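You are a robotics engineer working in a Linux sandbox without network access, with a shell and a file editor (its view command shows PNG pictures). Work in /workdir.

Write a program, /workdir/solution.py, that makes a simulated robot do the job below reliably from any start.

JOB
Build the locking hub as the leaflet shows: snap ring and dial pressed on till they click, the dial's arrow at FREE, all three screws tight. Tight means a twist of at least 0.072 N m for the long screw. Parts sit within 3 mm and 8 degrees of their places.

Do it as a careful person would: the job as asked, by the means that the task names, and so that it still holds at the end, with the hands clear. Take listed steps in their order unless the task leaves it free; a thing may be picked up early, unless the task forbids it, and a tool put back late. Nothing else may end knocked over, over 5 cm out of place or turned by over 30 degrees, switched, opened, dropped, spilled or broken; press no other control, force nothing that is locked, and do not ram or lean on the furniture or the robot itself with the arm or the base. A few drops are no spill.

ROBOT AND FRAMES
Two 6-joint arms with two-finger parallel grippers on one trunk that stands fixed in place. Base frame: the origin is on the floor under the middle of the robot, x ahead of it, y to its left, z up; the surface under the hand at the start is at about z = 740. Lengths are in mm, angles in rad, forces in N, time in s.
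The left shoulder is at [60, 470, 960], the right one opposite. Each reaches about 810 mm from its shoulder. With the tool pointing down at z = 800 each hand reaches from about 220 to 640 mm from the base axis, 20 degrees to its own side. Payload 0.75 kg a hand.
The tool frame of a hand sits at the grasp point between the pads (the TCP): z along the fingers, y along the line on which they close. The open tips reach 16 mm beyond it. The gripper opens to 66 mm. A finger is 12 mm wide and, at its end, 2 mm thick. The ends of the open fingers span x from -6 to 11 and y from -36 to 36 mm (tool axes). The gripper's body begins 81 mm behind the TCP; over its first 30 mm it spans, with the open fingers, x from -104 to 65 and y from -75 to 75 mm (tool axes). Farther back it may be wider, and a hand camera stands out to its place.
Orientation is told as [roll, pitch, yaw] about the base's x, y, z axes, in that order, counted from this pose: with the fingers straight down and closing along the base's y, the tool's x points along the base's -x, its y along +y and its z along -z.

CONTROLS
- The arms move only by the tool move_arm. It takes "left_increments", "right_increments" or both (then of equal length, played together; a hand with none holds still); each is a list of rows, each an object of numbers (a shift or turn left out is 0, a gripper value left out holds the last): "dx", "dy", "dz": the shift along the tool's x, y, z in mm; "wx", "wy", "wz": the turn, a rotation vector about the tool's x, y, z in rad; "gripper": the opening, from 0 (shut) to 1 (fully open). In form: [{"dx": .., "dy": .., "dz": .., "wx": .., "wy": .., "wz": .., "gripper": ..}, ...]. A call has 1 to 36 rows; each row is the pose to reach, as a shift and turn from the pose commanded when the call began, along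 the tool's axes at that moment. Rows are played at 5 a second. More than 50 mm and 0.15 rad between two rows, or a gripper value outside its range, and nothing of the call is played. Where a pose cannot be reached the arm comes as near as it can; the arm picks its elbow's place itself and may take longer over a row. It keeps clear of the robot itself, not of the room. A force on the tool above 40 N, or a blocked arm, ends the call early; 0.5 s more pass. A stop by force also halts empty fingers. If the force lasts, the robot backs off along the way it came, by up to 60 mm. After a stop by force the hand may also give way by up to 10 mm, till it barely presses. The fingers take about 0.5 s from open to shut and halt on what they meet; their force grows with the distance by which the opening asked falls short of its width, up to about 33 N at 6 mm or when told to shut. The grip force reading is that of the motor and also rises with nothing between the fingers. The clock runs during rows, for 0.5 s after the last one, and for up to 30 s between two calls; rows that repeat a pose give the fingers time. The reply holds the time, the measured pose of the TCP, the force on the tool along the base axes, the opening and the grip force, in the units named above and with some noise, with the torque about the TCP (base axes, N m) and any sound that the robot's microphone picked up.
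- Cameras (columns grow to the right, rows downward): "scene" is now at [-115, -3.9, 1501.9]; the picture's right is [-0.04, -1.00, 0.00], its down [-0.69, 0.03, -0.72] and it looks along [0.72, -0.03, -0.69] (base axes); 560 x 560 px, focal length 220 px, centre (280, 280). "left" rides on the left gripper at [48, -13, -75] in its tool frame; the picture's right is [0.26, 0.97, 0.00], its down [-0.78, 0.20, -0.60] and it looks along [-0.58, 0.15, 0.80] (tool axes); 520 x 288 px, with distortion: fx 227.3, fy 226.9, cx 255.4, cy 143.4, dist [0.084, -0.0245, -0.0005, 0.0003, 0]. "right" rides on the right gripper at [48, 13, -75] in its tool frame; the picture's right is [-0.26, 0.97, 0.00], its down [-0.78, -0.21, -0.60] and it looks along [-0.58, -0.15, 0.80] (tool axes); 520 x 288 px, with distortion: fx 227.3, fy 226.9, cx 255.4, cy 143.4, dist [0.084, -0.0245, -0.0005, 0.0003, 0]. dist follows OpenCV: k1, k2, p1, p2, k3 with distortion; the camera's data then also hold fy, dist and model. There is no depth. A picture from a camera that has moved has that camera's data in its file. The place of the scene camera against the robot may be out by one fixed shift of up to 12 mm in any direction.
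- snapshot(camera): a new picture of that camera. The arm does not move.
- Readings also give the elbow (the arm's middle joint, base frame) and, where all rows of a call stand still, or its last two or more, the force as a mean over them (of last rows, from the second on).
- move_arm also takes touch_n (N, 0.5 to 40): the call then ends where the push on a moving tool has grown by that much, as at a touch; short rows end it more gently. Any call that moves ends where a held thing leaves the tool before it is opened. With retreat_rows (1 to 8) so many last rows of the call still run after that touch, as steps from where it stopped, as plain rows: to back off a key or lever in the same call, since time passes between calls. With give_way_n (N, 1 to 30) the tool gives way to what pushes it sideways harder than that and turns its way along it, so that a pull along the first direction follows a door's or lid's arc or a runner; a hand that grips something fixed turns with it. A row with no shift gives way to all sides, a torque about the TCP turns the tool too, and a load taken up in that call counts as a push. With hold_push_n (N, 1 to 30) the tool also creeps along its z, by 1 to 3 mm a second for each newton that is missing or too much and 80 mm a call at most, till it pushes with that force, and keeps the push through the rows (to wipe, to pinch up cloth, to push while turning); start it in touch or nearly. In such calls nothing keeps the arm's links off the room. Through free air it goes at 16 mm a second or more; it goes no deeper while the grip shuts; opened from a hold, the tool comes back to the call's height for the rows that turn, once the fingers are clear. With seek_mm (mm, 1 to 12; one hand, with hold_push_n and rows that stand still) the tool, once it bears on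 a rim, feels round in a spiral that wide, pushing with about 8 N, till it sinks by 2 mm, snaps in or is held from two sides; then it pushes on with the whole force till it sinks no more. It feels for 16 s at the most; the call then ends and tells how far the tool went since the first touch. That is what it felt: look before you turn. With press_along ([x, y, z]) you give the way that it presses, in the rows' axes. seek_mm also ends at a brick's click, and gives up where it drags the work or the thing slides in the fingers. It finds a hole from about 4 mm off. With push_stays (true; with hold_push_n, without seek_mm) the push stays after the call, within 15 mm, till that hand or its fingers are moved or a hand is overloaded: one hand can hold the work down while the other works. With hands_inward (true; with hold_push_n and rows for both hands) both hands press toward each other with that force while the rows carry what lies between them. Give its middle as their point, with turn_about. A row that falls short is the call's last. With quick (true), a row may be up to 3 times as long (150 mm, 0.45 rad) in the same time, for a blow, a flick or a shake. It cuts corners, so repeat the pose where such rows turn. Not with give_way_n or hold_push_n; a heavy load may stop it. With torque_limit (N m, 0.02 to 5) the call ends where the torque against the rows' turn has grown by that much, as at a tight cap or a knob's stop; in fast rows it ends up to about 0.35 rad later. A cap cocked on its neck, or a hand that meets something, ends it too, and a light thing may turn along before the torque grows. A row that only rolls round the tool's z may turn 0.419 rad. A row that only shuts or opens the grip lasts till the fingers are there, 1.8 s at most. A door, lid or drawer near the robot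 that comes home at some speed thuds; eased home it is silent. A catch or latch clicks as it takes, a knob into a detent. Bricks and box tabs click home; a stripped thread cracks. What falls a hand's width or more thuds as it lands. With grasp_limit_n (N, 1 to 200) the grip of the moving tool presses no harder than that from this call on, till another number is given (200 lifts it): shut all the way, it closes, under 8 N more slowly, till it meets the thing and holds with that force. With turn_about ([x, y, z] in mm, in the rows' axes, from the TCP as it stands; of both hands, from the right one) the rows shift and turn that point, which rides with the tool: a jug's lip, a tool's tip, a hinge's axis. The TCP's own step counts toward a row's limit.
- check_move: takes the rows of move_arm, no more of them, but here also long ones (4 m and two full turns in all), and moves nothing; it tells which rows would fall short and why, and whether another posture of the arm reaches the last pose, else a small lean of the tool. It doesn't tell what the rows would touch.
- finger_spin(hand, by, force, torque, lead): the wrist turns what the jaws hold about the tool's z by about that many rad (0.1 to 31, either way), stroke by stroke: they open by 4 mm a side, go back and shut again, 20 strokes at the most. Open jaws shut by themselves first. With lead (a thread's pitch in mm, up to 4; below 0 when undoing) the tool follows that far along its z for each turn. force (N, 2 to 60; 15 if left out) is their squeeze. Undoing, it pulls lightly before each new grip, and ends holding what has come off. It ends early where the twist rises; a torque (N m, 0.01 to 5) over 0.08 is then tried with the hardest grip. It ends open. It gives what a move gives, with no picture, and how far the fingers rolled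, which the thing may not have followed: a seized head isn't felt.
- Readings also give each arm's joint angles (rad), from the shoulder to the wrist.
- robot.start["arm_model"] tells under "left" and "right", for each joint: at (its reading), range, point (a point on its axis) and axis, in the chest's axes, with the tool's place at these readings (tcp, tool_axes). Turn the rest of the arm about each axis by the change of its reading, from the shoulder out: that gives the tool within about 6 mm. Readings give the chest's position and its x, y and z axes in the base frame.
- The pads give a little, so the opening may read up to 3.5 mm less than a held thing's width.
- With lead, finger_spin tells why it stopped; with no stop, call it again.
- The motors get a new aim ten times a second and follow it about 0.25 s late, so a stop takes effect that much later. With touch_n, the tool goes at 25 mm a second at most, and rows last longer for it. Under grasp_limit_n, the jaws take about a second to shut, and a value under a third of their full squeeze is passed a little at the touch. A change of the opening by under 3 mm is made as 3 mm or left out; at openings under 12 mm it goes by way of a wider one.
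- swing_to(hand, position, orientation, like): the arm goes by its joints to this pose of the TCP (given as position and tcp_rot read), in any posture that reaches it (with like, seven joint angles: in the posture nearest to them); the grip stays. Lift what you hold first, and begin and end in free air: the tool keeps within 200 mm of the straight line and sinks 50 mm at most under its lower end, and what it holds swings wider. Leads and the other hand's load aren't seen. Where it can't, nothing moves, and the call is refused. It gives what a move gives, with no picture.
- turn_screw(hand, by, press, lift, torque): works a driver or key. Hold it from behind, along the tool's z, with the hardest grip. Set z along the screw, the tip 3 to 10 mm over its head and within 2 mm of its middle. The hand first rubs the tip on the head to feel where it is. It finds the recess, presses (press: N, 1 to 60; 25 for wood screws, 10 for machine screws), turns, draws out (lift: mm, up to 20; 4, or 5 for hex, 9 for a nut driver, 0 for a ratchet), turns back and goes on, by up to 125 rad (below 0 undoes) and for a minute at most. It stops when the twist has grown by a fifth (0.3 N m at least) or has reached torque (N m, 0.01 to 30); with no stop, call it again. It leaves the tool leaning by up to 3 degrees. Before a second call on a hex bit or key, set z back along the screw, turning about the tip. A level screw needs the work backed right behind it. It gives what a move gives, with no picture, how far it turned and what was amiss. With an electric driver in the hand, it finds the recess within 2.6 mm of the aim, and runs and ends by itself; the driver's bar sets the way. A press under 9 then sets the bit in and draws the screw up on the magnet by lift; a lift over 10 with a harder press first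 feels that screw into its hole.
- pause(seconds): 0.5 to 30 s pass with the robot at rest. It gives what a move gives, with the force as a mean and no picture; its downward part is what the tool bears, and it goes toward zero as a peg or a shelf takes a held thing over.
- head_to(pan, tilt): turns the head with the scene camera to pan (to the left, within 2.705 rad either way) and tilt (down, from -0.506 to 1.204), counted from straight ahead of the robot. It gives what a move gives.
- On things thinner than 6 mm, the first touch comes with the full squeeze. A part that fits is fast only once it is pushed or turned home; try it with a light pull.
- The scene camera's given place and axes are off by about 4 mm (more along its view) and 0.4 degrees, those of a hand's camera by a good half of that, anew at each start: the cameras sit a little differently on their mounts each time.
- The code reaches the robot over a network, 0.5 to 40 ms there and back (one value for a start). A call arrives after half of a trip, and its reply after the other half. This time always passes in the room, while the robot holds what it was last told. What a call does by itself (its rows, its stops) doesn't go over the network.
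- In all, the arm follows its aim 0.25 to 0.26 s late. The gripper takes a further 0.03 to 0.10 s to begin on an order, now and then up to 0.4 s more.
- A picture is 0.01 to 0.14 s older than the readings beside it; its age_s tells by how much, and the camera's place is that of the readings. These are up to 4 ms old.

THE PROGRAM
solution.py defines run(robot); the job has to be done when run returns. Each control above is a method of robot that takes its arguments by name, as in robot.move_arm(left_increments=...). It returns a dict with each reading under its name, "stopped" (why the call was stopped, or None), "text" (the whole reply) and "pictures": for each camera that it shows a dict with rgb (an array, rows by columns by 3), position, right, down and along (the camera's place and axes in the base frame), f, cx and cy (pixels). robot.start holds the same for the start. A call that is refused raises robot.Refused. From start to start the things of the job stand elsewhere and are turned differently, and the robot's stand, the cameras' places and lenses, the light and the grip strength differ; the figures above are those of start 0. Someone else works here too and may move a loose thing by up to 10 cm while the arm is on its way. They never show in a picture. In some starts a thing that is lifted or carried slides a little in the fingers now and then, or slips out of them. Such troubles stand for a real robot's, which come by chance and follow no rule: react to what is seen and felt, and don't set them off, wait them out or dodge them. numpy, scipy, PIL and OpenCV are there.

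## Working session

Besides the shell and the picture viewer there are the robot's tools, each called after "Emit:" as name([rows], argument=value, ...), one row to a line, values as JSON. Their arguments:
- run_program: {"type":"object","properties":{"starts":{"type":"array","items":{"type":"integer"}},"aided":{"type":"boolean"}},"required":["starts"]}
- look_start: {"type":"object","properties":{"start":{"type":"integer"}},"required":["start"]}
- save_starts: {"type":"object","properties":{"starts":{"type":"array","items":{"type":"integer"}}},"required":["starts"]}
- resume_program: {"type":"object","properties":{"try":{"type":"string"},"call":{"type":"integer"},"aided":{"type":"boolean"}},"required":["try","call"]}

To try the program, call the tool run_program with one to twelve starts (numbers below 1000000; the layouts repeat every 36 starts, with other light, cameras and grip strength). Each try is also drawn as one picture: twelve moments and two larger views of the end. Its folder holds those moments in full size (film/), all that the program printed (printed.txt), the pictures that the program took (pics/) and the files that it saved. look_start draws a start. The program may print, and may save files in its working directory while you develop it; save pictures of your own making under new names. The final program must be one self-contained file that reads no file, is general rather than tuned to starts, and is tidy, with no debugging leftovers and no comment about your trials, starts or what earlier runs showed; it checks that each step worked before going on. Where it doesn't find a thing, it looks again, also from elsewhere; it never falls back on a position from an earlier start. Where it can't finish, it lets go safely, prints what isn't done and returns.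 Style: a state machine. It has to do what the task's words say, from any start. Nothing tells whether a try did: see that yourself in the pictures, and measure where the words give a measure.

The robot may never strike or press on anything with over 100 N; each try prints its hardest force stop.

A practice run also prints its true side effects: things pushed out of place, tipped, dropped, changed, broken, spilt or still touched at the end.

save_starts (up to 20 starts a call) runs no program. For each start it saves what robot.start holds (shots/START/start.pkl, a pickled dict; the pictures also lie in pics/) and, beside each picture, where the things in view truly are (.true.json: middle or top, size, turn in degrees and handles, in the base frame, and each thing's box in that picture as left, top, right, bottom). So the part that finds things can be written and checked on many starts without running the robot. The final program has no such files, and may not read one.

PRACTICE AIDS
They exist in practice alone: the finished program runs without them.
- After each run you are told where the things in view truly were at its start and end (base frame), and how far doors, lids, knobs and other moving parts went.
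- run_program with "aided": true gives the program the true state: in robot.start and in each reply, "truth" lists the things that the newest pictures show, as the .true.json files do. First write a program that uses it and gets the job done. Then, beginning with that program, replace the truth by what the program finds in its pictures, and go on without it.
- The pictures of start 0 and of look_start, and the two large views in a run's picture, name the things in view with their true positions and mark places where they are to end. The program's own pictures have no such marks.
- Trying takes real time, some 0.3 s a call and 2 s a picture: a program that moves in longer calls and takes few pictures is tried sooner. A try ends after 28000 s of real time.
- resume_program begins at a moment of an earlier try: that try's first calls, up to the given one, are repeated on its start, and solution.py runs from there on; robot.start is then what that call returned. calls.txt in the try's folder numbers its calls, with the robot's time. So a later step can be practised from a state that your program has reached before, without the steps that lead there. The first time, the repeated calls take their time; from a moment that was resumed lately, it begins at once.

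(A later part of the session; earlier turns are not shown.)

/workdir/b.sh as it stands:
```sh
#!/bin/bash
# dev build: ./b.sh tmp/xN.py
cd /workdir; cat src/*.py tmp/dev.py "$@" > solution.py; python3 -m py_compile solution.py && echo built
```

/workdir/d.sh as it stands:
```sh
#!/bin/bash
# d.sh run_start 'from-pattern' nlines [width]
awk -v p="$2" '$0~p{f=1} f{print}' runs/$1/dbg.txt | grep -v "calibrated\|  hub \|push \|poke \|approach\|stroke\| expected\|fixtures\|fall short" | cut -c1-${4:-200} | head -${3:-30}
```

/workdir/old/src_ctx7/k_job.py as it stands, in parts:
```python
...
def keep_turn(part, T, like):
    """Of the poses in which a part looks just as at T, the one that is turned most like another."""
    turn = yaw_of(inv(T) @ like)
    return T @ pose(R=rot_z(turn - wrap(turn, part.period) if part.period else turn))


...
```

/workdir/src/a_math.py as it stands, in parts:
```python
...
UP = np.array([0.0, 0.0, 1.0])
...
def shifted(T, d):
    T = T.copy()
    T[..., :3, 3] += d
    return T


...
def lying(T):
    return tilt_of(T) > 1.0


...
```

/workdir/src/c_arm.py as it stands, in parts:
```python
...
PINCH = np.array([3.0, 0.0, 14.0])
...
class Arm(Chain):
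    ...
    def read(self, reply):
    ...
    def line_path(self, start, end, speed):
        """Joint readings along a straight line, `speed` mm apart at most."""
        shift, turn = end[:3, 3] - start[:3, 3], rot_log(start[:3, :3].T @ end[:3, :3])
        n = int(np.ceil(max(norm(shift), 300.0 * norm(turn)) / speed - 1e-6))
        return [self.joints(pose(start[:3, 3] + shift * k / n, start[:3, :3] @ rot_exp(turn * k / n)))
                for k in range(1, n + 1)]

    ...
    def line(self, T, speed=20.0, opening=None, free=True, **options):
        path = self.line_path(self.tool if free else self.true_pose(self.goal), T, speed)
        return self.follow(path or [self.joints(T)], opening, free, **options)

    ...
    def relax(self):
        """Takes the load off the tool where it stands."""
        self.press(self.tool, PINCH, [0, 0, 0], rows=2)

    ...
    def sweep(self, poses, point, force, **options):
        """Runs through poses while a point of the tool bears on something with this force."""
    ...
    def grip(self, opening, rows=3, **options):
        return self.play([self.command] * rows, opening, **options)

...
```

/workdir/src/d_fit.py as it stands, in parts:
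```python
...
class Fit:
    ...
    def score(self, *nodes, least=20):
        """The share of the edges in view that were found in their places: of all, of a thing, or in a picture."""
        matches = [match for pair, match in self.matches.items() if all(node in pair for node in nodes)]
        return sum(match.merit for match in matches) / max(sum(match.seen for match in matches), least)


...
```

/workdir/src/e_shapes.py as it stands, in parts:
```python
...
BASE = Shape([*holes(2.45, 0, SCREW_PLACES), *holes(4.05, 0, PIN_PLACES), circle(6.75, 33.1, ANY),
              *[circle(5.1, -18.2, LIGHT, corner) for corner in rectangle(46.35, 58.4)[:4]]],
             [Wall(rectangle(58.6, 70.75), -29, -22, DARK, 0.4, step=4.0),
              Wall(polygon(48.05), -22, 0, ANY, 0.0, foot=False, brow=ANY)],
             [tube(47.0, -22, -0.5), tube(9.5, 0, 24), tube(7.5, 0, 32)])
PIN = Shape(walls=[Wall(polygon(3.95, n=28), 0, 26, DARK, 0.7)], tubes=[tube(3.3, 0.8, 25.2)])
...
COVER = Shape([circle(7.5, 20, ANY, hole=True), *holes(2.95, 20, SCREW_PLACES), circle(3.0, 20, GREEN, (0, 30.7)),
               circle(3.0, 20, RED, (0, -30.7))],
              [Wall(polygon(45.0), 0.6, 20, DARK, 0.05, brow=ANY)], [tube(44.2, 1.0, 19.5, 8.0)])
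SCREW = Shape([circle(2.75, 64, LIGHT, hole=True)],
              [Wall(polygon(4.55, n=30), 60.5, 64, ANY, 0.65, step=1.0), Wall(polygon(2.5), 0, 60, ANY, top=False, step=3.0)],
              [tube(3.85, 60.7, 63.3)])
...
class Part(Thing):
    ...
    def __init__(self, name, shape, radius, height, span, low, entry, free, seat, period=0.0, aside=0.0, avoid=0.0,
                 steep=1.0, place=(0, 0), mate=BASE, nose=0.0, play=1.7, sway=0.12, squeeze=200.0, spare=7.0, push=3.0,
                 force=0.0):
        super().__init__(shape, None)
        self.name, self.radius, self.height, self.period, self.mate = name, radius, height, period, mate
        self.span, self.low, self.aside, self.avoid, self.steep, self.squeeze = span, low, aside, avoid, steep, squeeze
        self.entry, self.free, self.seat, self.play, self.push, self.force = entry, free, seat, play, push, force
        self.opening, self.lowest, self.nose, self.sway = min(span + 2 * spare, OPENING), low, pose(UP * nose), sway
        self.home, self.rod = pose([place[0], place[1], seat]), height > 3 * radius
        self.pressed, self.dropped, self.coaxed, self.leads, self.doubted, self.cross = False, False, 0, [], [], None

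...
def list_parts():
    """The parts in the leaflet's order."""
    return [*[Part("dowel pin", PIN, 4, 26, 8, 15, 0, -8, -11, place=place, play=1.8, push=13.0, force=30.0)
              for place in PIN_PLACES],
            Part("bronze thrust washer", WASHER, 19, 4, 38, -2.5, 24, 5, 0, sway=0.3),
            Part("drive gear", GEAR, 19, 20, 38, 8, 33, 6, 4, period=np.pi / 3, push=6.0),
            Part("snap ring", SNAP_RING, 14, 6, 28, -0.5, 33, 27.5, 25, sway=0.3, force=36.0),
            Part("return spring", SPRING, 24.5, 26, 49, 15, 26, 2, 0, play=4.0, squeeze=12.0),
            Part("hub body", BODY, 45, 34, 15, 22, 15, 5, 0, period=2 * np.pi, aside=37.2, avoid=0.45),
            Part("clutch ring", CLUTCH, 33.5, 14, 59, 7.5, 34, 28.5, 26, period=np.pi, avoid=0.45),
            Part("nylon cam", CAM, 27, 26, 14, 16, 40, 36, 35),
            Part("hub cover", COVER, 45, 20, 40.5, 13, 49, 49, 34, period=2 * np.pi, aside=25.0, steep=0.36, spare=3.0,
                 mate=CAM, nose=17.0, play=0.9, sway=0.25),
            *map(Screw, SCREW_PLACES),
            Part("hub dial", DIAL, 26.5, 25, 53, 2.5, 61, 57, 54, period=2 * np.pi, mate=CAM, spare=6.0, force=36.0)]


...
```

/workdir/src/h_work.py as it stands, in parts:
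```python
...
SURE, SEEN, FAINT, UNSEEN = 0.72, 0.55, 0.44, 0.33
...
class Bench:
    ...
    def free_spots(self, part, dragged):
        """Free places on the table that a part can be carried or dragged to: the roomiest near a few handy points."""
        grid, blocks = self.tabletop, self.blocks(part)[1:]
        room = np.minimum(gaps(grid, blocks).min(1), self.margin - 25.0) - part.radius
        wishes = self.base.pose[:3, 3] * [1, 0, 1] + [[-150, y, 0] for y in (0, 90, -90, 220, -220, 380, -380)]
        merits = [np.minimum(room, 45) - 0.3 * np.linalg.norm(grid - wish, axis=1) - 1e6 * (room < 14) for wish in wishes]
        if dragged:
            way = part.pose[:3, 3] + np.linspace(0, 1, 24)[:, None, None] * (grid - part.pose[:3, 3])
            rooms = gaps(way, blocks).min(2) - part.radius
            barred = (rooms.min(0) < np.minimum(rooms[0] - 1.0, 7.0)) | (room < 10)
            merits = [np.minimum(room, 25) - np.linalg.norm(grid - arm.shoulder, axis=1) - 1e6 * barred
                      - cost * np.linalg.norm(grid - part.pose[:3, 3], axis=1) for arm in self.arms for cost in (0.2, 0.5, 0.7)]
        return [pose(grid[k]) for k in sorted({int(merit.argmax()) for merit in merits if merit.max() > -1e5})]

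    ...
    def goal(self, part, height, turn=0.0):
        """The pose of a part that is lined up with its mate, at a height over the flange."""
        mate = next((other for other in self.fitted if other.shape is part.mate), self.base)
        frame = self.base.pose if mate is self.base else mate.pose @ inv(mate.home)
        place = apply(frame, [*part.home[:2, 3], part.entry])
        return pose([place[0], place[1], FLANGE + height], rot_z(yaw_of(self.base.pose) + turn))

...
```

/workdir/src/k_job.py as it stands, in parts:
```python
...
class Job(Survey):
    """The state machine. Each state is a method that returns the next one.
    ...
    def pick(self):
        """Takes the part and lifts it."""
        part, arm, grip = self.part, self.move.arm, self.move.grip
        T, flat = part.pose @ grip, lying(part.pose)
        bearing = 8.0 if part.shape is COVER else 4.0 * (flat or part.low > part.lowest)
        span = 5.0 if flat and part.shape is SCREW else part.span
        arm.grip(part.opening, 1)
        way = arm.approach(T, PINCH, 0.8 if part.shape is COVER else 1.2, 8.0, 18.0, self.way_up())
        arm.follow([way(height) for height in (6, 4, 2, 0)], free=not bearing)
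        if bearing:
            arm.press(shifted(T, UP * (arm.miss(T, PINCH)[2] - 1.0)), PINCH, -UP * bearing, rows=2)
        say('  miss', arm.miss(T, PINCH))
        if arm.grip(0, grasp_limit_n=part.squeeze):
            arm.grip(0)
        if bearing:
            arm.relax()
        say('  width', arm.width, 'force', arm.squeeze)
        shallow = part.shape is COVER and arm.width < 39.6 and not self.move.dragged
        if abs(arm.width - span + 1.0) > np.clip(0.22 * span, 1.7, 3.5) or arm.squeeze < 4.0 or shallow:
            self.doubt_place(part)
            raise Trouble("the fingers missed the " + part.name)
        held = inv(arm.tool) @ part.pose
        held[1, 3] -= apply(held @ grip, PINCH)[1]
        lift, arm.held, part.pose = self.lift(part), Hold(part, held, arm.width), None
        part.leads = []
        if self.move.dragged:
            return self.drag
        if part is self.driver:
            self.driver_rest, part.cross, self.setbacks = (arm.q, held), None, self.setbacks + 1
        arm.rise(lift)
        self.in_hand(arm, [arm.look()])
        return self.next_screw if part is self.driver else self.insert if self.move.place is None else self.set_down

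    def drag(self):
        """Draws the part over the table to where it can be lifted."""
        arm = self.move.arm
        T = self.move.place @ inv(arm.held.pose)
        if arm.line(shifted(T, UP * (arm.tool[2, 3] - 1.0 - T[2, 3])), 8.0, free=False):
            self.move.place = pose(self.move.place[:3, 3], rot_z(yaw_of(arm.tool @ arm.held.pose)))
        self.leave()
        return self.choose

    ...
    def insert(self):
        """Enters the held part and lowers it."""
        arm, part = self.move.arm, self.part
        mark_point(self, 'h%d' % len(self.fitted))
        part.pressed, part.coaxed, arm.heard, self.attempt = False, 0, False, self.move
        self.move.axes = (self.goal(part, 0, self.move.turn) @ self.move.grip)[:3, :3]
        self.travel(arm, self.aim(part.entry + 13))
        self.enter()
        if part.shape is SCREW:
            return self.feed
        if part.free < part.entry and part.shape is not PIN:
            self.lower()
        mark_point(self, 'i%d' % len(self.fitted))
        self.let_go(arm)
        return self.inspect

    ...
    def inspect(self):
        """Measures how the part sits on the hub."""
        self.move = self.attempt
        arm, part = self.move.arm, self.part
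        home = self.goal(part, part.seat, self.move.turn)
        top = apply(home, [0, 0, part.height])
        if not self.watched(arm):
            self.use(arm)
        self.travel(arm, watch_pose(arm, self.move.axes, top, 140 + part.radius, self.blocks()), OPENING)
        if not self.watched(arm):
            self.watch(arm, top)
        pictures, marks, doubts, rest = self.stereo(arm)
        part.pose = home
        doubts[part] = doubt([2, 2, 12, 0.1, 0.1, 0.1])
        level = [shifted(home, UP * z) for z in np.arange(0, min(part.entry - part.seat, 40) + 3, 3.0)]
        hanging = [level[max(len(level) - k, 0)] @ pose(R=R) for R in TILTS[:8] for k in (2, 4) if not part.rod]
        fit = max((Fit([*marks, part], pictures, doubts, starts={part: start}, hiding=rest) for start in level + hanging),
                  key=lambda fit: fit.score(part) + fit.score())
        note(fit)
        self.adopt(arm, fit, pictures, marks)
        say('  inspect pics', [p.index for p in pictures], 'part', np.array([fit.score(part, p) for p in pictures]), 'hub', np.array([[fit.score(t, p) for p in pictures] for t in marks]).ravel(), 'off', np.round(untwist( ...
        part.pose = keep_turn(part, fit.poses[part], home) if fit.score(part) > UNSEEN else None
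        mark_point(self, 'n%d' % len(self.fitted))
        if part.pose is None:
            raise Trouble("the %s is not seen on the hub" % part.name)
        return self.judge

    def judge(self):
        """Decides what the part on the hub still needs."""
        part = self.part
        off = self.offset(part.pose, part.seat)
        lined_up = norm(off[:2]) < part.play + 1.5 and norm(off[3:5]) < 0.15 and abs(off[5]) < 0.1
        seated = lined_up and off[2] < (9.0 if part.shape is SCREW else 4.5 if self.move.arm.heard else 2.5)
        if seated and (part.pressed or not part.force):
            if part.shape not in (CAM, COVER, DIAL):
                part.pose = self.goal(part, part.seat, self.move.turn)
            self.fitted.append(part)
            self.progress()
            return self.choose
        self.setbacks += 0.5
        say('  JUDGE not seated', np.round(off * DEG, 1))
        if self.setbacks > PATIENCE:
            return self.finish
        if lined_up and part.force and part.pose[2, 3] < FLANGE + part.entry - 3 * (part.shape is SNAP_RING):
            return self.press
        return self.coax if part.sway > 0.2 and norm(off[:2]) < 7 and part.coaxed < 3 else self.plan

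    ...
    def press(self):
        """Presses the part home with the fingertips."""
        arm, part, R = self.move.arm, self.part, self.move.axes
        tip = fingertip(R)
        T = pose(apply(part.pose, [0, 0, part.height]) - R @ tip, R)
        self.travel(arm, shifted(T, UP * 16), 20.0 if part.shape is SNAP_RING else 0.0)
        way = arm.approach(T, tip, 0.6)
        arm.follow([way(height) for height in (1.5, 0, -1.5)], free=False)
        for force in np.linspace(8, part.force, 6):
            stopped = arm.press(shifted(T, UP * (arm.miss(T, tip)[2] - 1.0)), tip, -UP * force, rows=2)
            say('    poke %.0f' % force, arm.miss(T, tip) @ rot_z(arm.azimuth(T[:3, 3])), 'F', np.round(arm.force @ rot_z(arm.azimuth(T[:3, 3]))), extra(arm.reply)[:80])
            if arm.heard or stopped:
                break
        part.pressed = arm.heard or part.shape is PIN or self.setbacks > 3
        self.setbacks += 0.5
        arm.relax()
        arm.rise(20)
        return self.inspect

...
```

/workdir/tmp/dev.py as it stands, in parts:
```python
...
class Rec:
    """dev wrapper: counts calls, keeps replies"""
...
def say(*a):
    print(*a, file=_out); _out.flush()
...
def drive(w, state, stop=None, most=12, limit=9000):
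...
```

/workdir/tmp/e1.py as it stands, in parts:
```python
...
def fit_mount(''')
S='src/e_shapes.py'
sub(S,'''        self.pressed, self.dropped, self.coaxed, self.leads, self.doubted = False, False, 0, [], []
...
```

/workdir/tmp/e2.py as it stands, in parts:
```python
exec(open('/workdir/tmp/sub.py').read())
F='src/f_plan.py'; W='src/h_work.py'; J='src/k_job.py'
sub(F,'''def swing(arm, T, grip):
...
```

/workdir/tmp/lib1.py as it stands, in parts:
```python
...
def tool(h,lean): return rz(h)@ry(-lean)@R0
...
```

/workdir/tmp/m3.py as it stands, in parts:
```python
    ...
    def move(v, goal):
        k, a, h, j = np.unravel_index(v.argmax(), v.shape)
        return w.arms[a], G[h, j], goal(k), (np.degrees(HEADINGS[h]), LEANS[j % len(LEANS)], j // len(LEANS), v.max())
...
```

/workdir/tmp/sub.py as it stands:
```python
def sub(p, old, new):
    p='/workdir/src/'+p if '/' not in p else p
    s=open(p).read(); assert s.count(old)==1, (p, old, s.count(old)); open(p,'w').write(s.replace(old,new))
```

```bash
cd /workdir && cat src/i_survey.py
```

```text
# ---------------------------------------------------------------- finding things

FAR_VIEWS = [(0.0, 0.0, 210), (-0.8, 0.3, 210), (0.8, 0.3, 210), (0.0, 0.45, 300)]
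NEAR_VIEWS = [(0.0, 0.6, 150), (-0.8, 0.3, 150), (0.8, 0.3, 150)]
OVERLOOKS = [(200, 560, 0.25), (200, 490, 0.8), (200, 350, 0.25), (200, 210, 0.25), (200, 70, 0.8), (200, 70, 0.25),
             (330, 70, -0.3), (400, 140, -0.3), (470, 210, -0.3), (470, 140, 0.8), (470, 280, 0.8), (470, 350, -0.3),
             (470, 420, -0.3), (470, 490, -0.3), (330, 490, -0.3), (330, 350, -0.3)]
CELL = 3.0
TILE = 20
GRID = np.stack(np.meshgrid(np.arange(170, 900, CELL), np.arange(-760, 760, CELL), TABLE, indexing="ij"), -1)[:, :, 0]
FAR_OFF = np.array([1.5, 1.5, 1.5, 0.006, 0.006, 0.006])
RESTING = np.array([6.0, 6.0, 3.0, 0.012, 0.012, 0.15])
IN_HOLDER = np.array([6.0, 6.0, 3.0, 0.04, 0.04, 0.03])
LEANING = np.array([6.0, 6.0, 4.0, 0.1, 0.1, 0.15])
TILTS = [rot_exp(polar(tilt, a)) for tilt in (0.22, 0.48) for a in np.arange(8) * np.pi / 4]


def view_worth(picture, P):
    """How well a picture shows these points: best from near and from above, and not at all if they are hidden."""
    ray = picture.pose[:3, 3] - P
    distance = np.linalg.norm(ray, axis=-1)
    return picture.clear(picture.project(P)) * (ray[..., 2] / distance) * np.minimum(300.0 / distance, 1.3) ** 2


def best_views(pictures, P, count=3, hiding=()):
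    """The few pictures that show some points best and well; one at least."""
    views = []
    for picture in pictures:
        worth = view_worth(picture, P)
        for other in hiding if worth.any() else ():
            worth = worth * (1 - 0.7 * other.shape.hides(P, picture.pose[:3, 3]))
        views.append((-worth.mean() * (worth > 0).mean() * (worth.max() > 0.15), picture))
    return ranked(views)[:np.clip(sum(cost < -0.03 for cost, _ in views), 1, count)]


def table_colour(pictures, middle):
    """The commonest colour of the table round a point, as one camera sees it."""
    P = GRID[::4, ::4][np.linalg.norm((GRID[::4, ::4] - middle) / [200, 450, 1e3], np.inf, -1) < 1]
    worth = np.array([view_worth(picture, P) for picture in pictures])
    tones = np.array([sample(picture.tones, picture.project(P[None]))[0] for picture in pictures])
    tones = tones[worth.argmax(0), np.arange(len(P))][worth.max(0) > 0.2]
    alike = cdist(*[tones - 0.8 * (tones @ LIGHT)[:, None]] * 2) < 4.0
    return np.median(tones[alike[alike.sum(1).argmax()]], 0)


def table_maps(pictures, middle):
    """Tells for the grid where it has the colour of the table round a point, where that of wood, and where edges show.

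    From here on, the pictures' tones count from the table's.
    """
    usual = {side: table_colour([picture for picture in pictures if picture.side == side], middle) for side in ("left", "right")}
    worth = np.array([view_worth(picture, GRID) for picture in pictures])
    good, votes = worth > np.maximum(0.5 * worth.max(0), 0.08), 0.0
    for picture, counts in zip(pictures, good):
        picture.tones -= usual[picture.side]
        change = ndimage.gaussian_filter(picture.tones, (0.8, 0.8, 0))
        light = change @ LIGHT
        alike = np.linalg.norm(change - light[..., None], axis=-1) < 5.5
        alike &= abs(light - np.median(np.append(light[alike], 0))) < 30.0
        edgy = np.hypot(*picture.slopes).max(-1) * (picture.blocked == 0) > 3.0
        marks = np.float32(np.dstack([alike, change @ BLUE < -28.0, ndimage.maximum_filter(edgy, 9)]))
        votes = votes + counts * np.moveaxis(sample(marks, picture.project(GRID)), -1, 0)
    return votes > np.array([0.6, 0.6, 0.45])[:, None, None] * good.sum(0)


def table_margin(bare):
    """How far the grid's points lie inside the table's edge."""
    patches, _ = ndimage.label(ndimage.binary_opening(bare, iterations=4))
    largest = patches == np.bincount(patches[patches > 0]).argmax()
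    inside = cv2.fillConvexPoly(np.zeros(bare.shape, np.uint8), cv2.convexHull(cv2.findNonZero(np.uint8(largest))), 1)
    return CELL * ndimage.distance_transform_edt(np.pad(inside, 1))[1:-1, 1:-1]


def footprint(mask, half, turns, allowed):
    """The pose of the rectangle on the table that a mask over the grid fills best, with none of it round about."""
    ticks = np.arange(-int(norm(half) / CELL) - 5, int(norm(half) / CELL) + 6) * CELL
    P, found = np.stack(np.meshgrid(ticks, ticks, -1e3, indexing="ij"), -1)[:, :, 0], []
    for turn in turns:
        depth = gaps(P, [block(pose(R=rot_z(turn)), 0.0, half=half)])[..., 0]
        inside, outside = (depth > -25) & (depth < -2), (depth > 2) & (depth < 12)
        value = allowed * cv2.filter2D(mask.astype(np.float32), -1, inside / inside.sum() - outside / outside.sum())
        found.append((-value.max(), pose(GRID.reshape(-1, 3)[value.argmax()], rot_z(turn))))
    return ranked(found)[0]


def likely_places(shape, attitudes, pictures, floor, wanted, count):
    """The poses over the wanted points of the grid at which a shape's outline lies best on the pictures' edges."""
    value = np.zeros((len(attitudes), 3, *wanted.shape))
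    for row, column in product(range(0, wanted.shape[0], TILE), range(0, wanted.shape[1], TILE)):
        tile = np.s_[row:row + TILE, column:column + TILE]
        P = floor[tile][wanted[tile]]
        for (j, picture), (k, A) in product(enumerate(best_views(pictures, P) if len(P) else []), enumerate(attitudes)):
            value[k, j][tile][wanted[tile]] = agreement(shape, picture, shifted(A, P.mean(0)), P - P.mean(0))
    value = np.sort(ndimage.maximum_filter(value, (1, 1, 3, 3)) + 0.1 * value, 1)
    value = 0.65 * value[:, 2] + 0.35 * value[:, 1]
    best = value.max(0) * wanted
    tops = np.argwhere((best == ndimage.maximum_filter(best, 9)) & (best > 0.15))
    return ranked((-best[i, j], shifted(attitudes[value[:, i, j].argmax()], floor[i, j])) for i, j in tops)[:count]


def rod_bonus(fit, rod):
    """What adds to a rod's score: lying, it is not of wood and its edges end with it; a pin that stands is dark."""
    views = {view: view.pose @ fit.between(view, rod) for view in fit.poses if isinstance(view, Picture)}
    axis = np.arange(3, 24, 3)[None, :, None] * UP
    tones = np.array([np.median(sample(view.tones, view.project(apply(T, axis)))[0], 0) for view, T in views.items()])
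    if lying(fit.poses[rod]):
        length = rod.shape.tubes[0, 5] + 4.0
        onward = np.mean([agreement(rod.shape, view, T, np.outer([-length, length], T[:3, 2])) for view, T in views.items()], 0)
        return -0.25 * np.mean(tones @ BLUE < -15.0) - max(onward.max() - 0.12, 0)
    return (rod.shape is PIN) * (0.35 * np.mean(abs(tones @ LIGHT + 52.0) < 16.0) - 0.2)


def confirm(shape, pictures, guesses, span, sigmas, period=0.0, hiding=()):
    """The score and the pose of a shape near some guesses, by the pictures that show that place best."""
    outline, count = shape.outline(1e3 * UP + 300.0), 5 if shape is PIN else 3
    views, found = best_views(pictures, apply(guesses[0], outline[::5, :3]), count, hiding), []
    for start in spots(shape, views[:1], guesses, span, sigmas, period, 3 + len(guesses) // 4, hiding)[:4] + guesses[:1]:
        thing = Thing(shape, start)
        doubts = {thing: doubt(sigmas, thing, pose(start[:3, 3])), **{view: doubt(FAR_OFF, view, start) for view in views}}
        fit = Fit([thing], views, doubts, (4, 2), hiding=hiding)
        found.append((fit.score(least=0.4 * count * len(outline)) + rod_bonus(fit, thing), fit.poses[thing]))
    return best_of(found)


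class Survey(Bench):
    """Finds the base, the parts and what they stand on, in pictures from the hands' cameras."""

    def __init__(self, robot):
        super().__init__(robot)
        self.area, self.stores = None, {}

    def overlook(self, arm, x, y, heading=0.25):
        """A picture from high over a place on the arm's side of the table; after a setback, from a little elsewhere."""
        T = pose([x + abs(120 * self.whim()), -arm.sign * (y + abs(200 * self.whim())), 965], tool_axes(heading * arm.sign, 0))
        self.use(arm)
        self.travel(arm, arm.leant(T, arm.mount[:3, 3]), OPENING)
        return arm.look(arm.partner)

    def find_base(self):
        """Looks for the base from over the table, from one place after another; tells which arm saw it."""
        for (x, y), arm in product(((220, 130), (360, 130), (300, 320)), self.arms):
            picture = self.overlook(arm, x, y)
            guesses = [pose([x + 210, -arm.sign * (y - 110), FLANGE], rot_z(turn)) for turn in (0, 0.09, -0.09)]
            score, found = spot(BASE, [picture], guesses, 160, [15, 15, 15, 0.07, 0.07, 0.1], tries=10)
            say('base pic', picture.index, 'score %.2f' % score, untwist(found) * DEG)
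            if score > SEEN:
                self.base.pose, self.sightings = pose([*found[:2, 3], FLANGE], rot_z(yaw_of(found))), []
                return arm
        raise Trouble("the base is not found")

    def gauge(self, arm, wishes, base_doubt=1e-3):
        """Measures an arm's errors by looking at the base from several sides."""
        self.use(arm)
        for wish in wishes:
            known = any(hand is arm for hand, *_ in self.sightings)
            views = [(abs(np.array([turn, lean, distance]) - wish) @ [1, 2, 0.012] + self.whim(), T)
                     for distance in range(150, 331, 30)
                     for turn, lean, T in viewpoints(arm, self.base.pose[:3, 3], distance, self.blocks())]
            self.travel(arm, ranked(views), OPENING)
            span, sigmas = (16, [6, 6, 6, 0.04, 0.04, 0.04]) if known else (60, [20, 20, 15, 0.08, 0.08, 0.1])
            self.locate(arm, arm.look(), arm.q, span, sigmas)
            self.calibrate(base_doubt)
        if sum(hand is arm for hand, *_ in self.sightings) < 3:
            raise Trouble("the base is not seen well")

    def survey(self):
        """Looks over the whole table, and finds what stands on it."""
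        for arm in self.arms:
            arm.set_trim(np.eye(4))
        pictures = [self.overlook(arm, *place) for arm in self.arms for place in OVERLOOKS]
        bare, wood, edgy = table_maps(pictures, self.base.pose[:3, 3])
        if not self.find_fixtures(pictures, bare, wood) and not self.floors:
            raise Trouble("the board and the screws' holder are not found")
        self.find_parts(pictures, edgy)

    def find_fixtures(self, pictures, bare, wood):
        """Finds the table's edge, the board, the screws' holder and the leaflet; tells whether it did."""
        margin, turns, sigmas = table_margin(bare), np.arange(-1.55, 1.6, 0.05), [10, 10, 2, 0.005, 0.005, 0.05]
        guess = footprint(wood & (margin > 0), (75, 100), turns, margin > 50)
        first, board = best_of(confirm(BOARD, pictures, [guess @ pose(R=rot_z(turn))], 16, sigmas) for turn in (0, np.pi))
        beside = gaps(GRID, [block(board, FLANGE, half=(75, 100))])[..., 0] > 10
        guess = footprint(wood & beside & (margin > 0), (30, 70), turns, margin > 50)
        second, holder = confirm(HOLDER, pictures, [guess @ pose(R=rot_z(turn)) for turn in (0, 0.08, -0.08)], 25, sigmas)
        behind = (margin > 0) & (GRID[..., 0] > self.base.pose[0, 3] + 150)
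        leaflet = footprint(~bare, (96, 210), np.arange(-0.5, 0.51, 0.04), behind)
        say('fixtures %.2f %.2f' % (first, second), *[np.r_[T[:3, 3], np.degrees(yaw_of(T))] for T in (board, holder, leaflet)])
        self.found = board, holder, leaflet
        if min(first, second) < SEEN:
            return False
        board, holder = (pose([*T[:2, 3], TABLE], rot_z(yaw_of(T))) for T in (board, holder))
        self.stores = {WASHER: [board @ pose([-35, 10, 24])], SNAP_RING: [board @ pose([-40, -60, 24])],
                       PIN: [board @ pose([x, 69.6, 12]) for x in (-35.4, 35.4)],
                       SCREW: [holder @ pose([0, y, 12]) for y in (-40, 0, 40)]}
        self.floors = [block(board, TABLE + 12, half=(75, 100)), block(board @ pose([0, 70, 0]), TABLE + 18, half=(50, 14)),
                       block(self.stores[WASHER][0], TABLE + 24, 11), block(self.stores[SNAP_RING][0], TABLE + 24, 8),
                       block(holder, TABLE + 12, half=(30, 70))]
        self.holders[SCREW] = block(holder, TABLE + 52, half=(15, 60))
        self.tall = [block(leaflet, TABLE + 53 * (k + 1), half=(105 - 17 * k, 230)) for k in range(5)]
        self.area, sparse = (margin > 10) & (GRID[..., 0] < 780), np.s_[::5, ::5]
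        self.tabletop, self.margin = GRID[sparse][self.area[sparse]], margin[sparse][self.area[sparse]]
        return True

    def others(self, part):
        """What a part cannot stand in the midst of."""
        known = [other for other in (*self.parts, self.driver) if other.pose is not None and other is not part]
        holders = [holder for shape, holder in self.holders.items() if shape is not part.shape]
        return [block(self.base.pose, FLANGE + 33, 14), *self.tall, *holders, *map(self.outline, known)]

    def possible(self, part, T):
        hull = part.hull(T)
        if lying(T) and gaps(hull.mean(0), self.grounds()[1:]).min() < 1.5:
            return False
        on_hub = part.dropped and hull[:, 2].min() > FLANGE - 3
        return on_hub or gaps(np.r_[hull.mean(0)[:2], TABLE], self.others(part)).min() > 0.4 * part.radius

    def in_store(self, part, T):
        return any(norm((T - store)[:3, 3]) < 9 and not lying(T) for store in self.stores.get(part.shape, []))

    def credit(self, part, T):
        """What adds to the score of a part's pose: that its store is there, less the times that it was doubted there."""
        return 0.15 * self.in_store(part, T) - 0.12 * sum(norm((part.hull(T).mean(0) - place)[:2]) < 10 for place in part.doubted)

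    def weigh_up(self, part, pictures, guesses, floor):
        """The scores and the poses of a part near some guesses. Beside a step, it may lean on that."""
        hiding = [Clutter(self.blocks(part))]
        found = [confirm(part.shape, pictures, [T], 9, LEANING if part.leans(T) else RESTING, part.period, hiding) for T in guesses]
        found = [(score + self.credit(part, T), T) for score, T in found if self.possible(part, T)]
        for k, T in enumerate(ranked((-score, T) for score, T in found if score > 0.18)[:4]):
            place = part.hull(T).mean(0)
            heights = floor[np.hypot(*(floor - place)[..., :2].T).T < part.radius + 22][:, 2]
            if np.ptp(heights) > 0 and not part.rod and (k == 0 or best_of(found)[0] < SURE):
                guesses = [part.laid(R, [*place[:2], heights.min()]) for R in TILTS]
                score, S = confirm(part.shape, pictures, guesses, 15, LEANING, part.period, hiding)
                found += [(score - 0.04, S)] * bool(part.leans(S) and self.possible(part, S))
        return found

    def seek_on_hub(self, part, pictures):
        """The scores and the poses of a part that may have fallen on the hub."""
        axes = part.attitudes()[-1] if part.rod else [np.eye(3), *TILTS]
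        places = [self.base.pose[:3, 3] + UP * height for height in np.arange(part.entry, max(part.entry - 30, -3), -7.0)]
        return [confirm(part.shape, pictures, [part.laid(R, place) for R in axes], 48, LEANING, part.period) for place in places]

    def follow_lead(self, part):
        """Takes a part to be at the next place at which it may have been seen."""
        part.leads = [T for T in part.leads if self.possible(part, T)]
        part.pose = part.leads.pop(0) if part.leads else None
        if part is self.driver and part.pose is not None:
            self.holders[DRIVER] = block(part.pose, TABLE + 40, 36)

    def doubt_place(self, part, gone=False):
        """Lets the other places at which a part may have been seen have their turn, and this one last or not at all."""
        part.doubted += [part.hull(part.pose).mean(0)] * part.rod
        if part.leads or gone:
            part.leads += [part.pose] * (not gone)
            self.follow_lead(part)

    def find_parts(self, pictures, edgy):
        """Finds each loose part: where it was, or else, the large ones first, in its store or anywhere on the table."""
        grounds, to_edge = self.grounds(), CELL * ndimage.distance_transform_edt(~edgy)
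        floor = GRID + UP * np.where(gaps(GRID - UP, grounds) < 0, grounds[:, 6] - TABLE, 0).max(-1, keepdims=True)
        for part in self.loose():
            score, T = best_of(self.weigh_up(part, pictures, [] if part.pose is None else [part.pose], floor))
            if part.pose is not None: say(' expected', part.name, '%.2f' % score); part.score = score
            part.pose = T if score > SEEN else None
        for part in sorted((part for part in self.loose() if part.pose is None), key=lambda part: -part.radius):
            wanted = self.area & (to_edge < part.radius) & (gaps(GRID, self.others(part)).min(-1) > 0.5 * part.radius)
            found = self.weigh_up(part, pictures, self.stores.get(part.shape, []), floor)
            for axes in part.attitudes():
                if best_of(found)[0] < SURE:
                    attitudes = [part.laid(R, np.zeros(3)) for R in axes]
                    places = likely_places(part.shape, attitudes, pictures, floor, wanted, 6 + len(axes))
                    found += self.weigh_up(part, pictures, places, floor)
            if part.dropped and best_of(found)[0] < SURE:
                found += self.seek_on_hub(part, pictures)
            part.leads, least = [], max(UNSEEN, best_of(found)[0] - 0.25)
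            for T in ranked((-score, T) for score, T in found if score > least):
                if len(part.leads) < 5 and all(norm((T - lead)[:2, 3]) > 12 for lead in part.leads):
                    part.leads.append(T)
            if best_of(found)[0] > SEEN:
                self.follow_lead(part)
            part.score = best_of(found)[0]; say(' sought', part.name, '%.2f' % part.score, len(part.leads), None if part.pose is None else (np.round(part.pose[:3, 3]), round(np.degrees(tilt_of(part.pose)))), '' if part.pose is None else truth_of(self, part, part.pose))
        for part in self.loose():
            if part.pose is None:
                self.follow_lead(part)
```

```bash
cd /workdir && python3 - <<'E'
exec(open('tmp/sub.py').read())
sub('e_shapes.py', "self.pressed, self.dropped, self.coaxed, self.leads, self.doubted, self.cross = False, False, 0, [], [], None",
    "self.presses, self.coaxed, self.dropped, self.leads, self.doubted, self.cross = 0, 0, False, [], [], None")
sub('e_shapes.py', "push=13.0, force=30.0", "push=13.0, force=33.0")
sub('k_job.py', "part.pressed, part.coaxed, arm.heard, self.attempt = False, 0, False, self.move", "part.presses, part.coaxed, arm.heard, self.attempt = 0, 0, False, self.move")
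sub('k_job.py', """        seated = lined_up and off[2] < (9.0 if part.shape is SCREW else 4.5 if self.move.arm.heard else 2.5)
        if seated and (part.pressed or not part.force):
""", """        pressed_home = self.move.arm.heard or part.shape is PIN and part.presses > 1
        seated = lined_up and off[2] < (16.0 if part.shape is SCREW else 4.5 if pressed_home else 2.5)
        if seated and (pressed_home or not part.force or part.presses > 3):
""")
sub('k_job.py', """        part.pressed = arm.heard or part.shape is PIN or self.setbacks > 3
""", """        part.presses += 1
""")
sub('k_job.py', """        part.pose = keep_turn(part, fit.poses[part], home) if fit.score(part) > UNSEEN else None
        mark_point""", """        score = min(fit.score(part, picture) for picture in pictures) if part.dropped else fit.score(part)
        part.pose = keep_turn(part, fit.poses[part], home) if score > UNSEEN else None
        mark_point""")
sub('k_job.py', """        if arm.grip(0, grasp_limit_n=part.squeeze):
            arm.grip(0)
        if bearing:
            arm.relax()
""", """        if arm.grip(0, grasp_limit_n=10.0 if dragged else part.squeeze):
            arm.grip(0)
        if bearing and not dragged:
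            arm.relax()
""")
sub('k_job.py', """        T, flat = part.pose @ grip, lying(part.pose)
""", """        T, flat, dragged = part.pose @ grip, lying(part.pose), self.move.dragged
""")
sub('k_job.py', """        shallow = part.shape is COVER and arm.width < 39.6 and not self.move.dragged
        if abs(arm.width - span + 1.0) > np.clip(0.22 * span, 1.7, 3.5) or arm.squeeze < 4.0 or shallow:
""", """        shallow = part.shape is COVER and arm.width < 39.6 and not dragged
        if abs(arm.width - span + 1.0) > np.clip(0.22 * span, 1.7, 3.5) + 2.5 * dragged or arm.squeeze < 4.0 or shallow:
""")
sub('k_job.py', """        if self.move.dragged:
            return self.drag
""", """        if dragged:
            return self.drag
""")
sub('k_job.py', """        if arm.line(shifted(T, UP * (arm.tool[2, 3] - 1.0 - T[2, 3])), 8.0, free=False):
""", """        path = arm.line_path(arm.tool, shifted(T, UP * (arm.tool[2, 3] - 1.0 - T[2, 3])), 6.0)
        if arm.sweep(map(arm.true_pose, path), PINCH, -UP * 4.0):
""")
sub('k_job.py', """        part.leads = []
        if dragged:""", """        part.leads, part.dropped = [], False
        if dragged:""")
E
grep -n "def score" -A14 src/d_fit.py; cat src/f_plan.py
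```

```text
213:    def score(self, *nodes, least=20):
214-        """The share of the edges in view that were found in their places: of all, of a thing, or in a picture."""
215-        matches = [match for pair, match in self.matches.items() if all(node in pair for node in nodes)]
216-        return sum(match.merit for match in matches) / max(sum(match.seen for match in matches), least)
217-
218-
219-def agreement(shape, picture, T, shifts, hiding=()):
220-    """How well the outline of a shape at pose T lies on the picture's edges, for each of some shifts."""
221-    edges = edges_in_view(shape, T, picture.pose[:3, 3], [(other.shape, other.pose) for other in hiding])
222-    if not len(edges):
223-        return np.zeros(len(shifts))
224-    edges = edges[::1 + len(edges) * len(shifts) // 150000]
225-    across = project_edges(picture, inv(picture.pose) @ T, edges)[2]
226-    uv = picture.project(apply(T, edges[:, :3])[:, None] + shifts)
227-    slope = sum(sample(picture.slopes[k], uv) * across[:, k, None, None] for k in (0, 1))


# ---------------------------------------------------------------- room and grips

HEADINGS = np.radians(np.arange(0, 360, 10))
LEANS = np.array([0.0, 0.1, 0.2, 0.28, 0.35, 0.42, 0.48, 0.54, 0.6, 0.66, 0.72, 0.78, 0.86, 0.94])
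SLANTS = (-0.68, -0.6, -0.53, 0.0, 0.3, 0.55, 0.8, 0.88, 0.95)
TURNS = np.array([pose(R=rot_z(turn)) for turn in HEADINGS])
SWING_STEP = 0.06

# Points on the hand and its wrist, each with the room that it needs.
FINGER_POINTS = np.array([[x, y, 17.6 - s, 0.5 + 0.06 * s] for s in (0, 4, 9, 15, 23, 33, 45, 60, 80)
                          for x in np.linspace(-1.5 - 0.36 * s, 8.3 + 0.2 * s, 3)
                          for y in (0.09 * s, min(2 + 0.4 * s, 24.0))])
BODY_POINTS = np.array([[x, y, -81, 5] for x in (-30, 0, 30) for y in np.arange(-75, 76, 15)]
                       + [[x, y, z, 4] for x, z in ((57, -68), (70, -85)) for y in (-27, -13, 0, 13, 27)]
                       + [[x, y, -81, 5] for x in (-104, -80, -55) for y in (-30, 0, 30)]
                       + [[0, 0, z, 42] for z in (-130, -165, -200)], float)
SIGHT_LINE = np.array([[48 - 45 * t, y * (1 - t), -75 + 89 * t, 2.0] for t in np.arange(0.15, 0.8, 0.08) for y in (-13, 13)])
PAD = np.array([[x, 0, 18.2 - 0.122 * (8.3 - x) - s] for s in np.arange(0, 9, 0.5)
                for x in np.linspace(-1.5 - 0.36 * s, 8.3 + 0.2 * s, 21)])


def hand_points(opening):
    fingers = [np.c_[points, FINGER_POINTS[:, 3]] for points in on_fingers(FINGER_POINTS[:, :3], opening)]
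    return np.vstack([*fingers, BODY_POINTS])


def bulk(arm, opening=0.0):
    """Points on a hand and on what it holds, each with the room that it needs."""
    points = [hand_points(max(arm.width, opening))]
    if arm.held:
        hull = arm.held.part.hull(arm.held.pose)
        points.append(np.c_[np.vstack([hull, (hull[::2] + hull[1::2]) / 2]), np.full(36, 2.0)])
    return np.vstack(points)


def apart(T, points, other):
    """The room that is left between a hand at poses T and the other hand."""
    P, others = carry(T, points), bulk(other)
    room = (cdist(P.reshape(-1, 3), apply(other.tool, others[:, :3])) - others[:, 3]).min(1)
    return (room.reshape(P.shape[:-1]) - points[:, 3]).min(-1)


def block(T, top, radius=0.0, half=(0, 0)):
    """Something that stands on the table: a box with rounded corners, or a cylinder."""
    return np.array([T[0, 3], T[1, 3], yaw_of(T), half[0], half[1], radius, top])


def gaps(P, blocks):
    """The distances from points to blocks; below zero inside."""
    x, y, yaw, half_x, half_y, radius, top = np.array(blocks).T
    dx, dy = P[..., :1] - x, P[..., 1:2] - y
    u = abs(dx * np.cos(yaw) + dy * np.sin(yaw)) - half_x
    v = abs(dy * np.cos(yaw) - dx * np.sin(yaw)) - half_y
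    side = np.hypot(np.maximum(u, 0), np.maximum(v, 0)) + np.minimum(np.maximum(u, v), 0) - radius
    over = P[..., 2:3] - top
    return np.hypot(np.maximum(side, 0), np.maximum(over, 0)) + np.minimum(np.maximum(side, over), 0)


def clearance(T, points, blocks):
    """The room that is left round the hand at poses T."""
    blocks = np.array(blocks)
    near = gaps(T[..., :3, 3].reshape(-1, 3), blocks).min(0)
    return (gaps(carry(T, points), blocks[near <= max(160.0, near.min())]).min(-1) - points[:, 3]).min(-1)


def pinch_pose(place, heading, lean):
    """The tool's pose with the lowest few millimetres of the pads round a place, and their ends level with it."""
    pad = PAD @ tool_axes(0, lean).T
    lowest = pad[:, 2].min()
    middle = pad[pad[:, 2] < lowest + 4.0, 0].mean()
    return pose(place - rot_z(heading) @ [middle, 0, lowest], tool_axes(heading, lean))


def grip_pose(part, heading, lean, side=1):
    """The tool's pose in the frame of a part that stands."""
    return pinch_pose(rot_z(heading) @ [0, side * part.aside, part.low], heading, lean)


def lying_grips(part, T):
    """The tool's poses in the frame of a rod that lies at T: near its upper end, with the fingertips just off the ground."""
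    place = apply(T, [0, 0, part.height - (6.5 if part.shape is PIN else 11.0)]) - UP * (part.radius - 0.8)
    along = np.arctan2(T[1, 2], T[0, 2])
    return inv(T) @ np.array([pinch_pose(place, along + turn, lean) for turn in (0, np.pi) for lean in SLANTS])


def tips_height(T):
    """The height at which the fingertips end, in the frame that the tool's pose is given in."""
    return apply(T, PAD)[:, 2].min()


def fingertip(R):
    """The point of the tool with which the shut fingers touch a level face."""
    heights = PAD @ R[2]
    return PAD[heights < heights.min() + 0.8].mean(0)


def swing(arm, T, grip, give=0.0):
    """The tool's poses as it turns clockwise about a part that it holds upright, or tipped by up to `give` to reach."""
    azimuth = arm.azimuth(T[:3, 3])
    turns = azimuth - heading_of(T @ grip) + np.arange(2.4, -2.4, -SWING_STEP)
    places = np.array([T @ pose(R=rot_z(turn)) for turn in turns])
    tips = np.clip((arm.stretch(places @ grip) - FULL_STRETCH) / 180.0, 0, give)
    places[:, :3, :3] = Rotation.from_rotvec(np.outer(tips, polar(1.0, azimuth - np.pi / 2))).as_matrix() @ places[:, :3, :3]
    return places @ grip


def all_grips(part):
    """A part's grips, by heading and then by side and lean, what each is worth in itself, and which can lift it."""
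    sides = (1, -1) if part.aside else (1,)
    grips = np.array([[grip_pose(part, heading, lean, side) for side in sides for lean in LEANS] for heading in HEADINGS])
    allowed = np.where(abs(wrap(HEADINGS, np.pi)) >= part.avoid, 0.0, -9.0)
    leans = np.tile(LEANS, len(sides))
    cost = 0.5 * np.minimum(leans / part.steep, 1) ** 2 + 3.0 * np.maximum(leans - 0.72, 0) * (leans <= part.steep)
    return grips, allowed[:, None] - cost, leans <= part.steep


def ease(arm, T, lift, points, blocks, close=()):
    """How comfortable working poses are, from 0 up to 2, or -1 where they will not do.

    The hand has to reach `lift` mm higher too. It should have room to `blocks`, and a clear view past them,
    and must not touch those in `close`.
    """
    slack = np.minimum(arm.slack(T), arm.slack(shifted(T, UP * lift)) + 3.0)
    value, reached = np.full(slack.shape, -1.0), slack >= 0
    if reached.any():
        T = T[reached]
        room = np.where(clearance(T, points, close) < 0, -1.0, clearance(T, points, blocks))
        comfort = np.sqrt(np.clip(slack[reached] / 28.0, 0, 1)) + np.sqrt(np.clip(room / 10.0, 0, 1))
        value[reached] = np.where(room < 0, -1.0, comfort * np.where(clearance(T, SIGHT_LINE, blocks) < 0, 0.6, 1.0))
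    return value


def longest_arc(arm, poses, points, blocks, slack=-3.0):
    """The longest run of these poses that an arm can pass through."""
    runs, count = ndimage.label((arm.slack(poses) > slack) & (clearance(poses, points, blocks) > 0))
    return max([poses[runs == k + 1] for k in range(count)], key=len, default=poses[:0])


class Clutter(Thing):
    """Blocks, as something that hides other things in a picture."""

    def __init__(self, blocks):
        super().__init__(self, np.eye(4))
        self.blocks = np.array(blocks)

    def hides(self, P, eye):
        near = self.blocks[gaps(P.mean(0), self.blocks) < 140] if len(P) else []
        if not len(near):
            return np.zeros(len(P), bool)
        return gaps(P[:, None] + unit(eye - P)[:, None] * np.arange(1.4, 9.0, 0.6)[:, None] ** 2, near).min((1, 2)) < -1


def viewpoints(arm, target, distance, blocks, leans=(0.0, 0.15, 0.3, 0.45, 0.6, 0.75)):
    """Poses from which the hand's camera sees a point just beyond the open fingers, with their headings."""
    sight = unit(np.array([-17.0, 0.0, 50.0]) - arm.mount[:3, 3])
    points, views = hand_points(OPENING), []
    for lean in leans:
        for turn in np.arange(-1.2, 1.21, 0.2):
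            R = tool_axes(arm.azimuth(target) + turn, lean)
            T = pose(target - R @ (arm.mount[:3, 3] + distance * sight), R)
            if arm.slack(T) > 6 and clearance(T, points, blocks) > 12:
                views.append((turn, lean, T))
    return views


def watch_pose(arm, R, target, distance, blocks):
    """The pose with these axes from which the camera sees a point between the fingers, backed off till there is room."""
    sight = unit(np.array([10.0, 0.0, 52.0]) - arm.mount[:3, 3])
    T, points = pose(target - R @ (arm.mount[:3, 3] + distance * sight), R), hand_points(OPENING)
    for _ in range(30):
        if clearance(T, points, blocks) > 8:
            break
        T = shifted(T, UP * 2 - 2 * R[:, 2])
    return arm.raised(T, 0)
```

```bash
cd /workdir && cat > tmp/x27.py <<'E'
def run(robot):
    w = Job(Rec(robot))
    seen = []
    def stop(w, state):
        seen.append(state.__name__); say('STATE', state.__name__)
        if w.floors and not w.fitted:
            screws = [p for p in w.parts if p.shape is SCREW]
            w.parts = screws[:2] + [w.parts[-1]] + [p for p in w.parts[:-1] if p not in screws[:2]]
            screws[2].tight = True
            for k, s in enumerate(screws[:2]):
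                s.mate = BASE; s.pose = w.goal(s, s.seat); s.owed = 0; s.cross = 0.3 * k; w.fitted.append(s)
        if state == w.choose and 'stow' in seen and 'run_down' not in seen and seen.count('study') > 1:
            for s in w.fitted: s.owed, s.cross = 2.0, None
        return seen.count('run_down') > 0 and state != w.run_down and seen[-2] == 'run_down'
    drive(w, w.prepare, stop, most=3, limit=1800)
E
./b.sh tmp/x27.py
```

```text
built
```

Emit:
run_program(starts=[42], aided=true)

```text
start 42: the program ran to its end; ended at 534 s after 368 calls; force stops 0; side effects: none; picture: runs/057_start42/film.png
truly, at the start (base frame, mm): dowel pin middle [571.0, 341.0, 753.0], turned 38.0 degrees; dowel pin middle [428.0, 141.0, 753.0], turned 19.0 degrees; bronze thrust washer middle [412.0, 257.0, 766.0], turned -77.0 degrees; drive gear middle [389.0, 34.0, 750.0], turned -22.0 degrees; return spring middle [470.0, 33.0, 758.0], turned 87.0 degrees; hub body middle [467.0, -82.0, 757.0], turned -79.0 degrees; clutch ring middle [405.0, -249.0, 747.0], turned 48.0 degrees; nylon cam middle [513.0, -414.0, 753.0], turned -52.0 degrees; hub cover middle [609.0, -81.0, 750.0], turned -101.0 degrees; snap ring middle [423.0, 187.0, 767.0], turned -77.0 degrees; long screw middle [614.0, 274.0, 784.0], turned -101.0 degrees; long screw middle [606.0, 235.0, 784.0], turned -101.0 degrees; long screw middle [598.0, 196.0, 784.0], turned -101.0 degrees; hub dial middle [589.0, -192.0, 752.0], turned -97.0 degrees; gear board middle [448.0, 255.0, 753.0], turned -77.0 degrees; long screw holder middle [606.0, 235.0, 766.0], turned -101.0 degrees
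truly, at the end (base frame, mm): bronze thrust washer middle [412.0, 257.0, 766.0], turned -77.0 degrees; drive gear middle [389.0, 34.0, 750.0], turned -22.0 degrees; return spring middle [470.0, 33.0, 758.0], turned 87.0 degrees; hub body middle [467.0, -82.0, 757.0], turned -79.0 degrees; clutch ring middle [405.0, -249.0, 747.0], turned 48.0 degrees; nylon cam middle [513.0, -414.0, 753.0], turned -52.0 degrees; hub cover middle [609.0, -81.0, 750.0], turned -101.0 degrees; snap ring middle [423.0, 187.0, 767.0], turned -77.0 degrees; long screw middle [606.0, 235.0, 784.0], turned -101.0 degrees; long screw middle [598.0, 196.0, 784.0], turned -101.0 degrees; hub dial middle [589.0, -192.0, 752.0], turned -97.0 degrees; long screw holder middle [606.0, 235.0, 766.0], turned -101.0 degrees; gear board middle [448.0, 255.0, 753.0], turned -77.0 degrees; hub leaflet middle [868.0, -56.0, 873.0], turned -86.0 degrees; stubby screwdriver middle [600.0, -281.0, 794.0], turned -34.0 degrees; screwdriver holder middle [596.0, -278.0, 760.0], turned -50.0 degrees
fitted 2 troubles 1
```

```bash
cd /workdir; ./d.sh 057_start42 '== c0' 120 190 | grep -v "hand pics\|    off" | head -70
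```

```text
== c0 call 160 t 189 real 300
STATE choose
STATE study
STUDY driver pic 49 score 0.70 change 33 cross 51 cost 0.10
STATE choose
STATE plan
PLAN stubby screwdriver right worth 3.00 at [ 603. -280.  742.] tilt 0.00 lean 0.85 heading -69 turn 0 None False t 194
STATE close_in
  first pic 50 score 0.70 [-1.8  2.7  2.5 -0.3  0.6  0.6] TRUE 600 -280 z745..843 yaw 33 tilt 84
  second pic 51 score [0.68 0.7 ] [-0.   3.7 -0.4  2.2  0.5  0. ] [ 597.1  -277.35  744.08]
STATE pick
  miss [ 1.93 -0.44  1.17]
  width 35.1 force 30.5
STATE next_screw
  odds [(0, np.float64(0.99)), (1, np.float64(1.0))]
STATE tighten
== d1_1 call 177 t 218 real 330
TIGHTEN 1 arc 89 from -148 start -148 cross 17 TRUE 598 196 z752..816 yaw -11 tilt 0
    swept from -148 to 123 of 123 tip [-10.1  -2.3  28.8] h 50.7 tq [0.12, 0.02, 0.07] F [-4. -8.  0.] w 34.9
   tight False TRUE 598 196 z752..816 yaw -11 tilt 0
STATE next_screw
  odds [(0, np.float64(0.85)), (1, np.float64(0.86))]
STATE tighten
== d1_2 call 221 t 289 real 428
TIGHTEN 1 arc 83 from -155 start -155 cross 17 TRUE 598 196 z752..816 yaw -11 tilt 0
    swept from -155 to 125 of 125 tip [-9.9 -3.8 25.4] h 48.2 tq [0.15, -0.01, 0.15] F [ -7. -13.   0.] w 34.9
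   tight False TRUE 598 196 z752..816 yaw -11 tilt 0
STATE next_screw
  odds [(0, np.float64(0.85))]
STATE tighten
== d0_1 call 257 t 345 real 485
TIGHTEN 0 arc 62 from -172 start -172 cross 0 TRUE 598 196 z752..816 yaw -11 tilt 0
   tight False TRUE 598 196 z752..816 yaw -11 tilt 0
STATE next_screw
  odds [(0, np.float64(0.85))]
STATE tighten
== d0_2 call 282 t 378 real 520
TIGHTEN 0 arc 62 from -171 start -171 cross 0 TRUE 598 196 z752..816 yaw -11 tilt 0
    swept from -169 to 128 of 128 tip [-6.9 -3.  27.3] h 55.6 tq [0.05, 0.02, 0.04] F [-6. -7.  0.] w 35.1
   tight False TRUE 598 196 z752..816 yaw -11 tilt 0
STATE next_screw
  odds []
STATE stow
   stowed TRUE 600 -281 z745..843 yaw 56 tilt 87
STATE choose
STATE study
STUDY 0 left pic 96 score 0.37 cross -43 cost 0.09 
STATE choose
STATE run_down
    turn owed 2.0 m0 [0.3 1.1 1.9] m1 [ 0.2  0.1 -3.3] w 0.0 F [-11.   7.   1.] lift 0.0 real 648
    turn owed 2.0 m0 [-0.8 -3.1 -3.2] m1 [-0.7 -0.7  0.1] w 0.0 F [-12.   8.   2.] lift 1.6 real 654
    turn owed 2.0 m0 [-1.2 -2.3 -0.7] m1 [ 0.4 -0.7 -0.8] w 0.0 F [-12.   7.   2.] lift 2.0 real 660
    turn owed 2.0 m0 [ 0.1 -1.5 -0.1] m1 [ 0.9  1.  -0.5] w 0.0 F [-12.   7.   1.] lift 2.0 real 666
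    turn owed 2.0 m0 [-0.5 -1.4 -1. ] m1 [ 0.1  0.4 -0.7] w 0.0 F [-12.   7.   1.] lift 2.0 real 671
    turn owed 2.0 m0 [-0.9 -2.6 -0.6] m1 [-0.4 -0.4 -1.1] w 0.0 F [-12.   8.   1.] lift 2.0 real 679
    TRUE 598 196 z752..816 yaw -11 tilt 0
== r0 call 368 t 534 real 684
TROUBLE Trouble the fingers do not get hold of the screw in run_down setbacks 2 t 534
STATE recover
END t 534 real 684 fitted 2 tight 1 troubles 1
```

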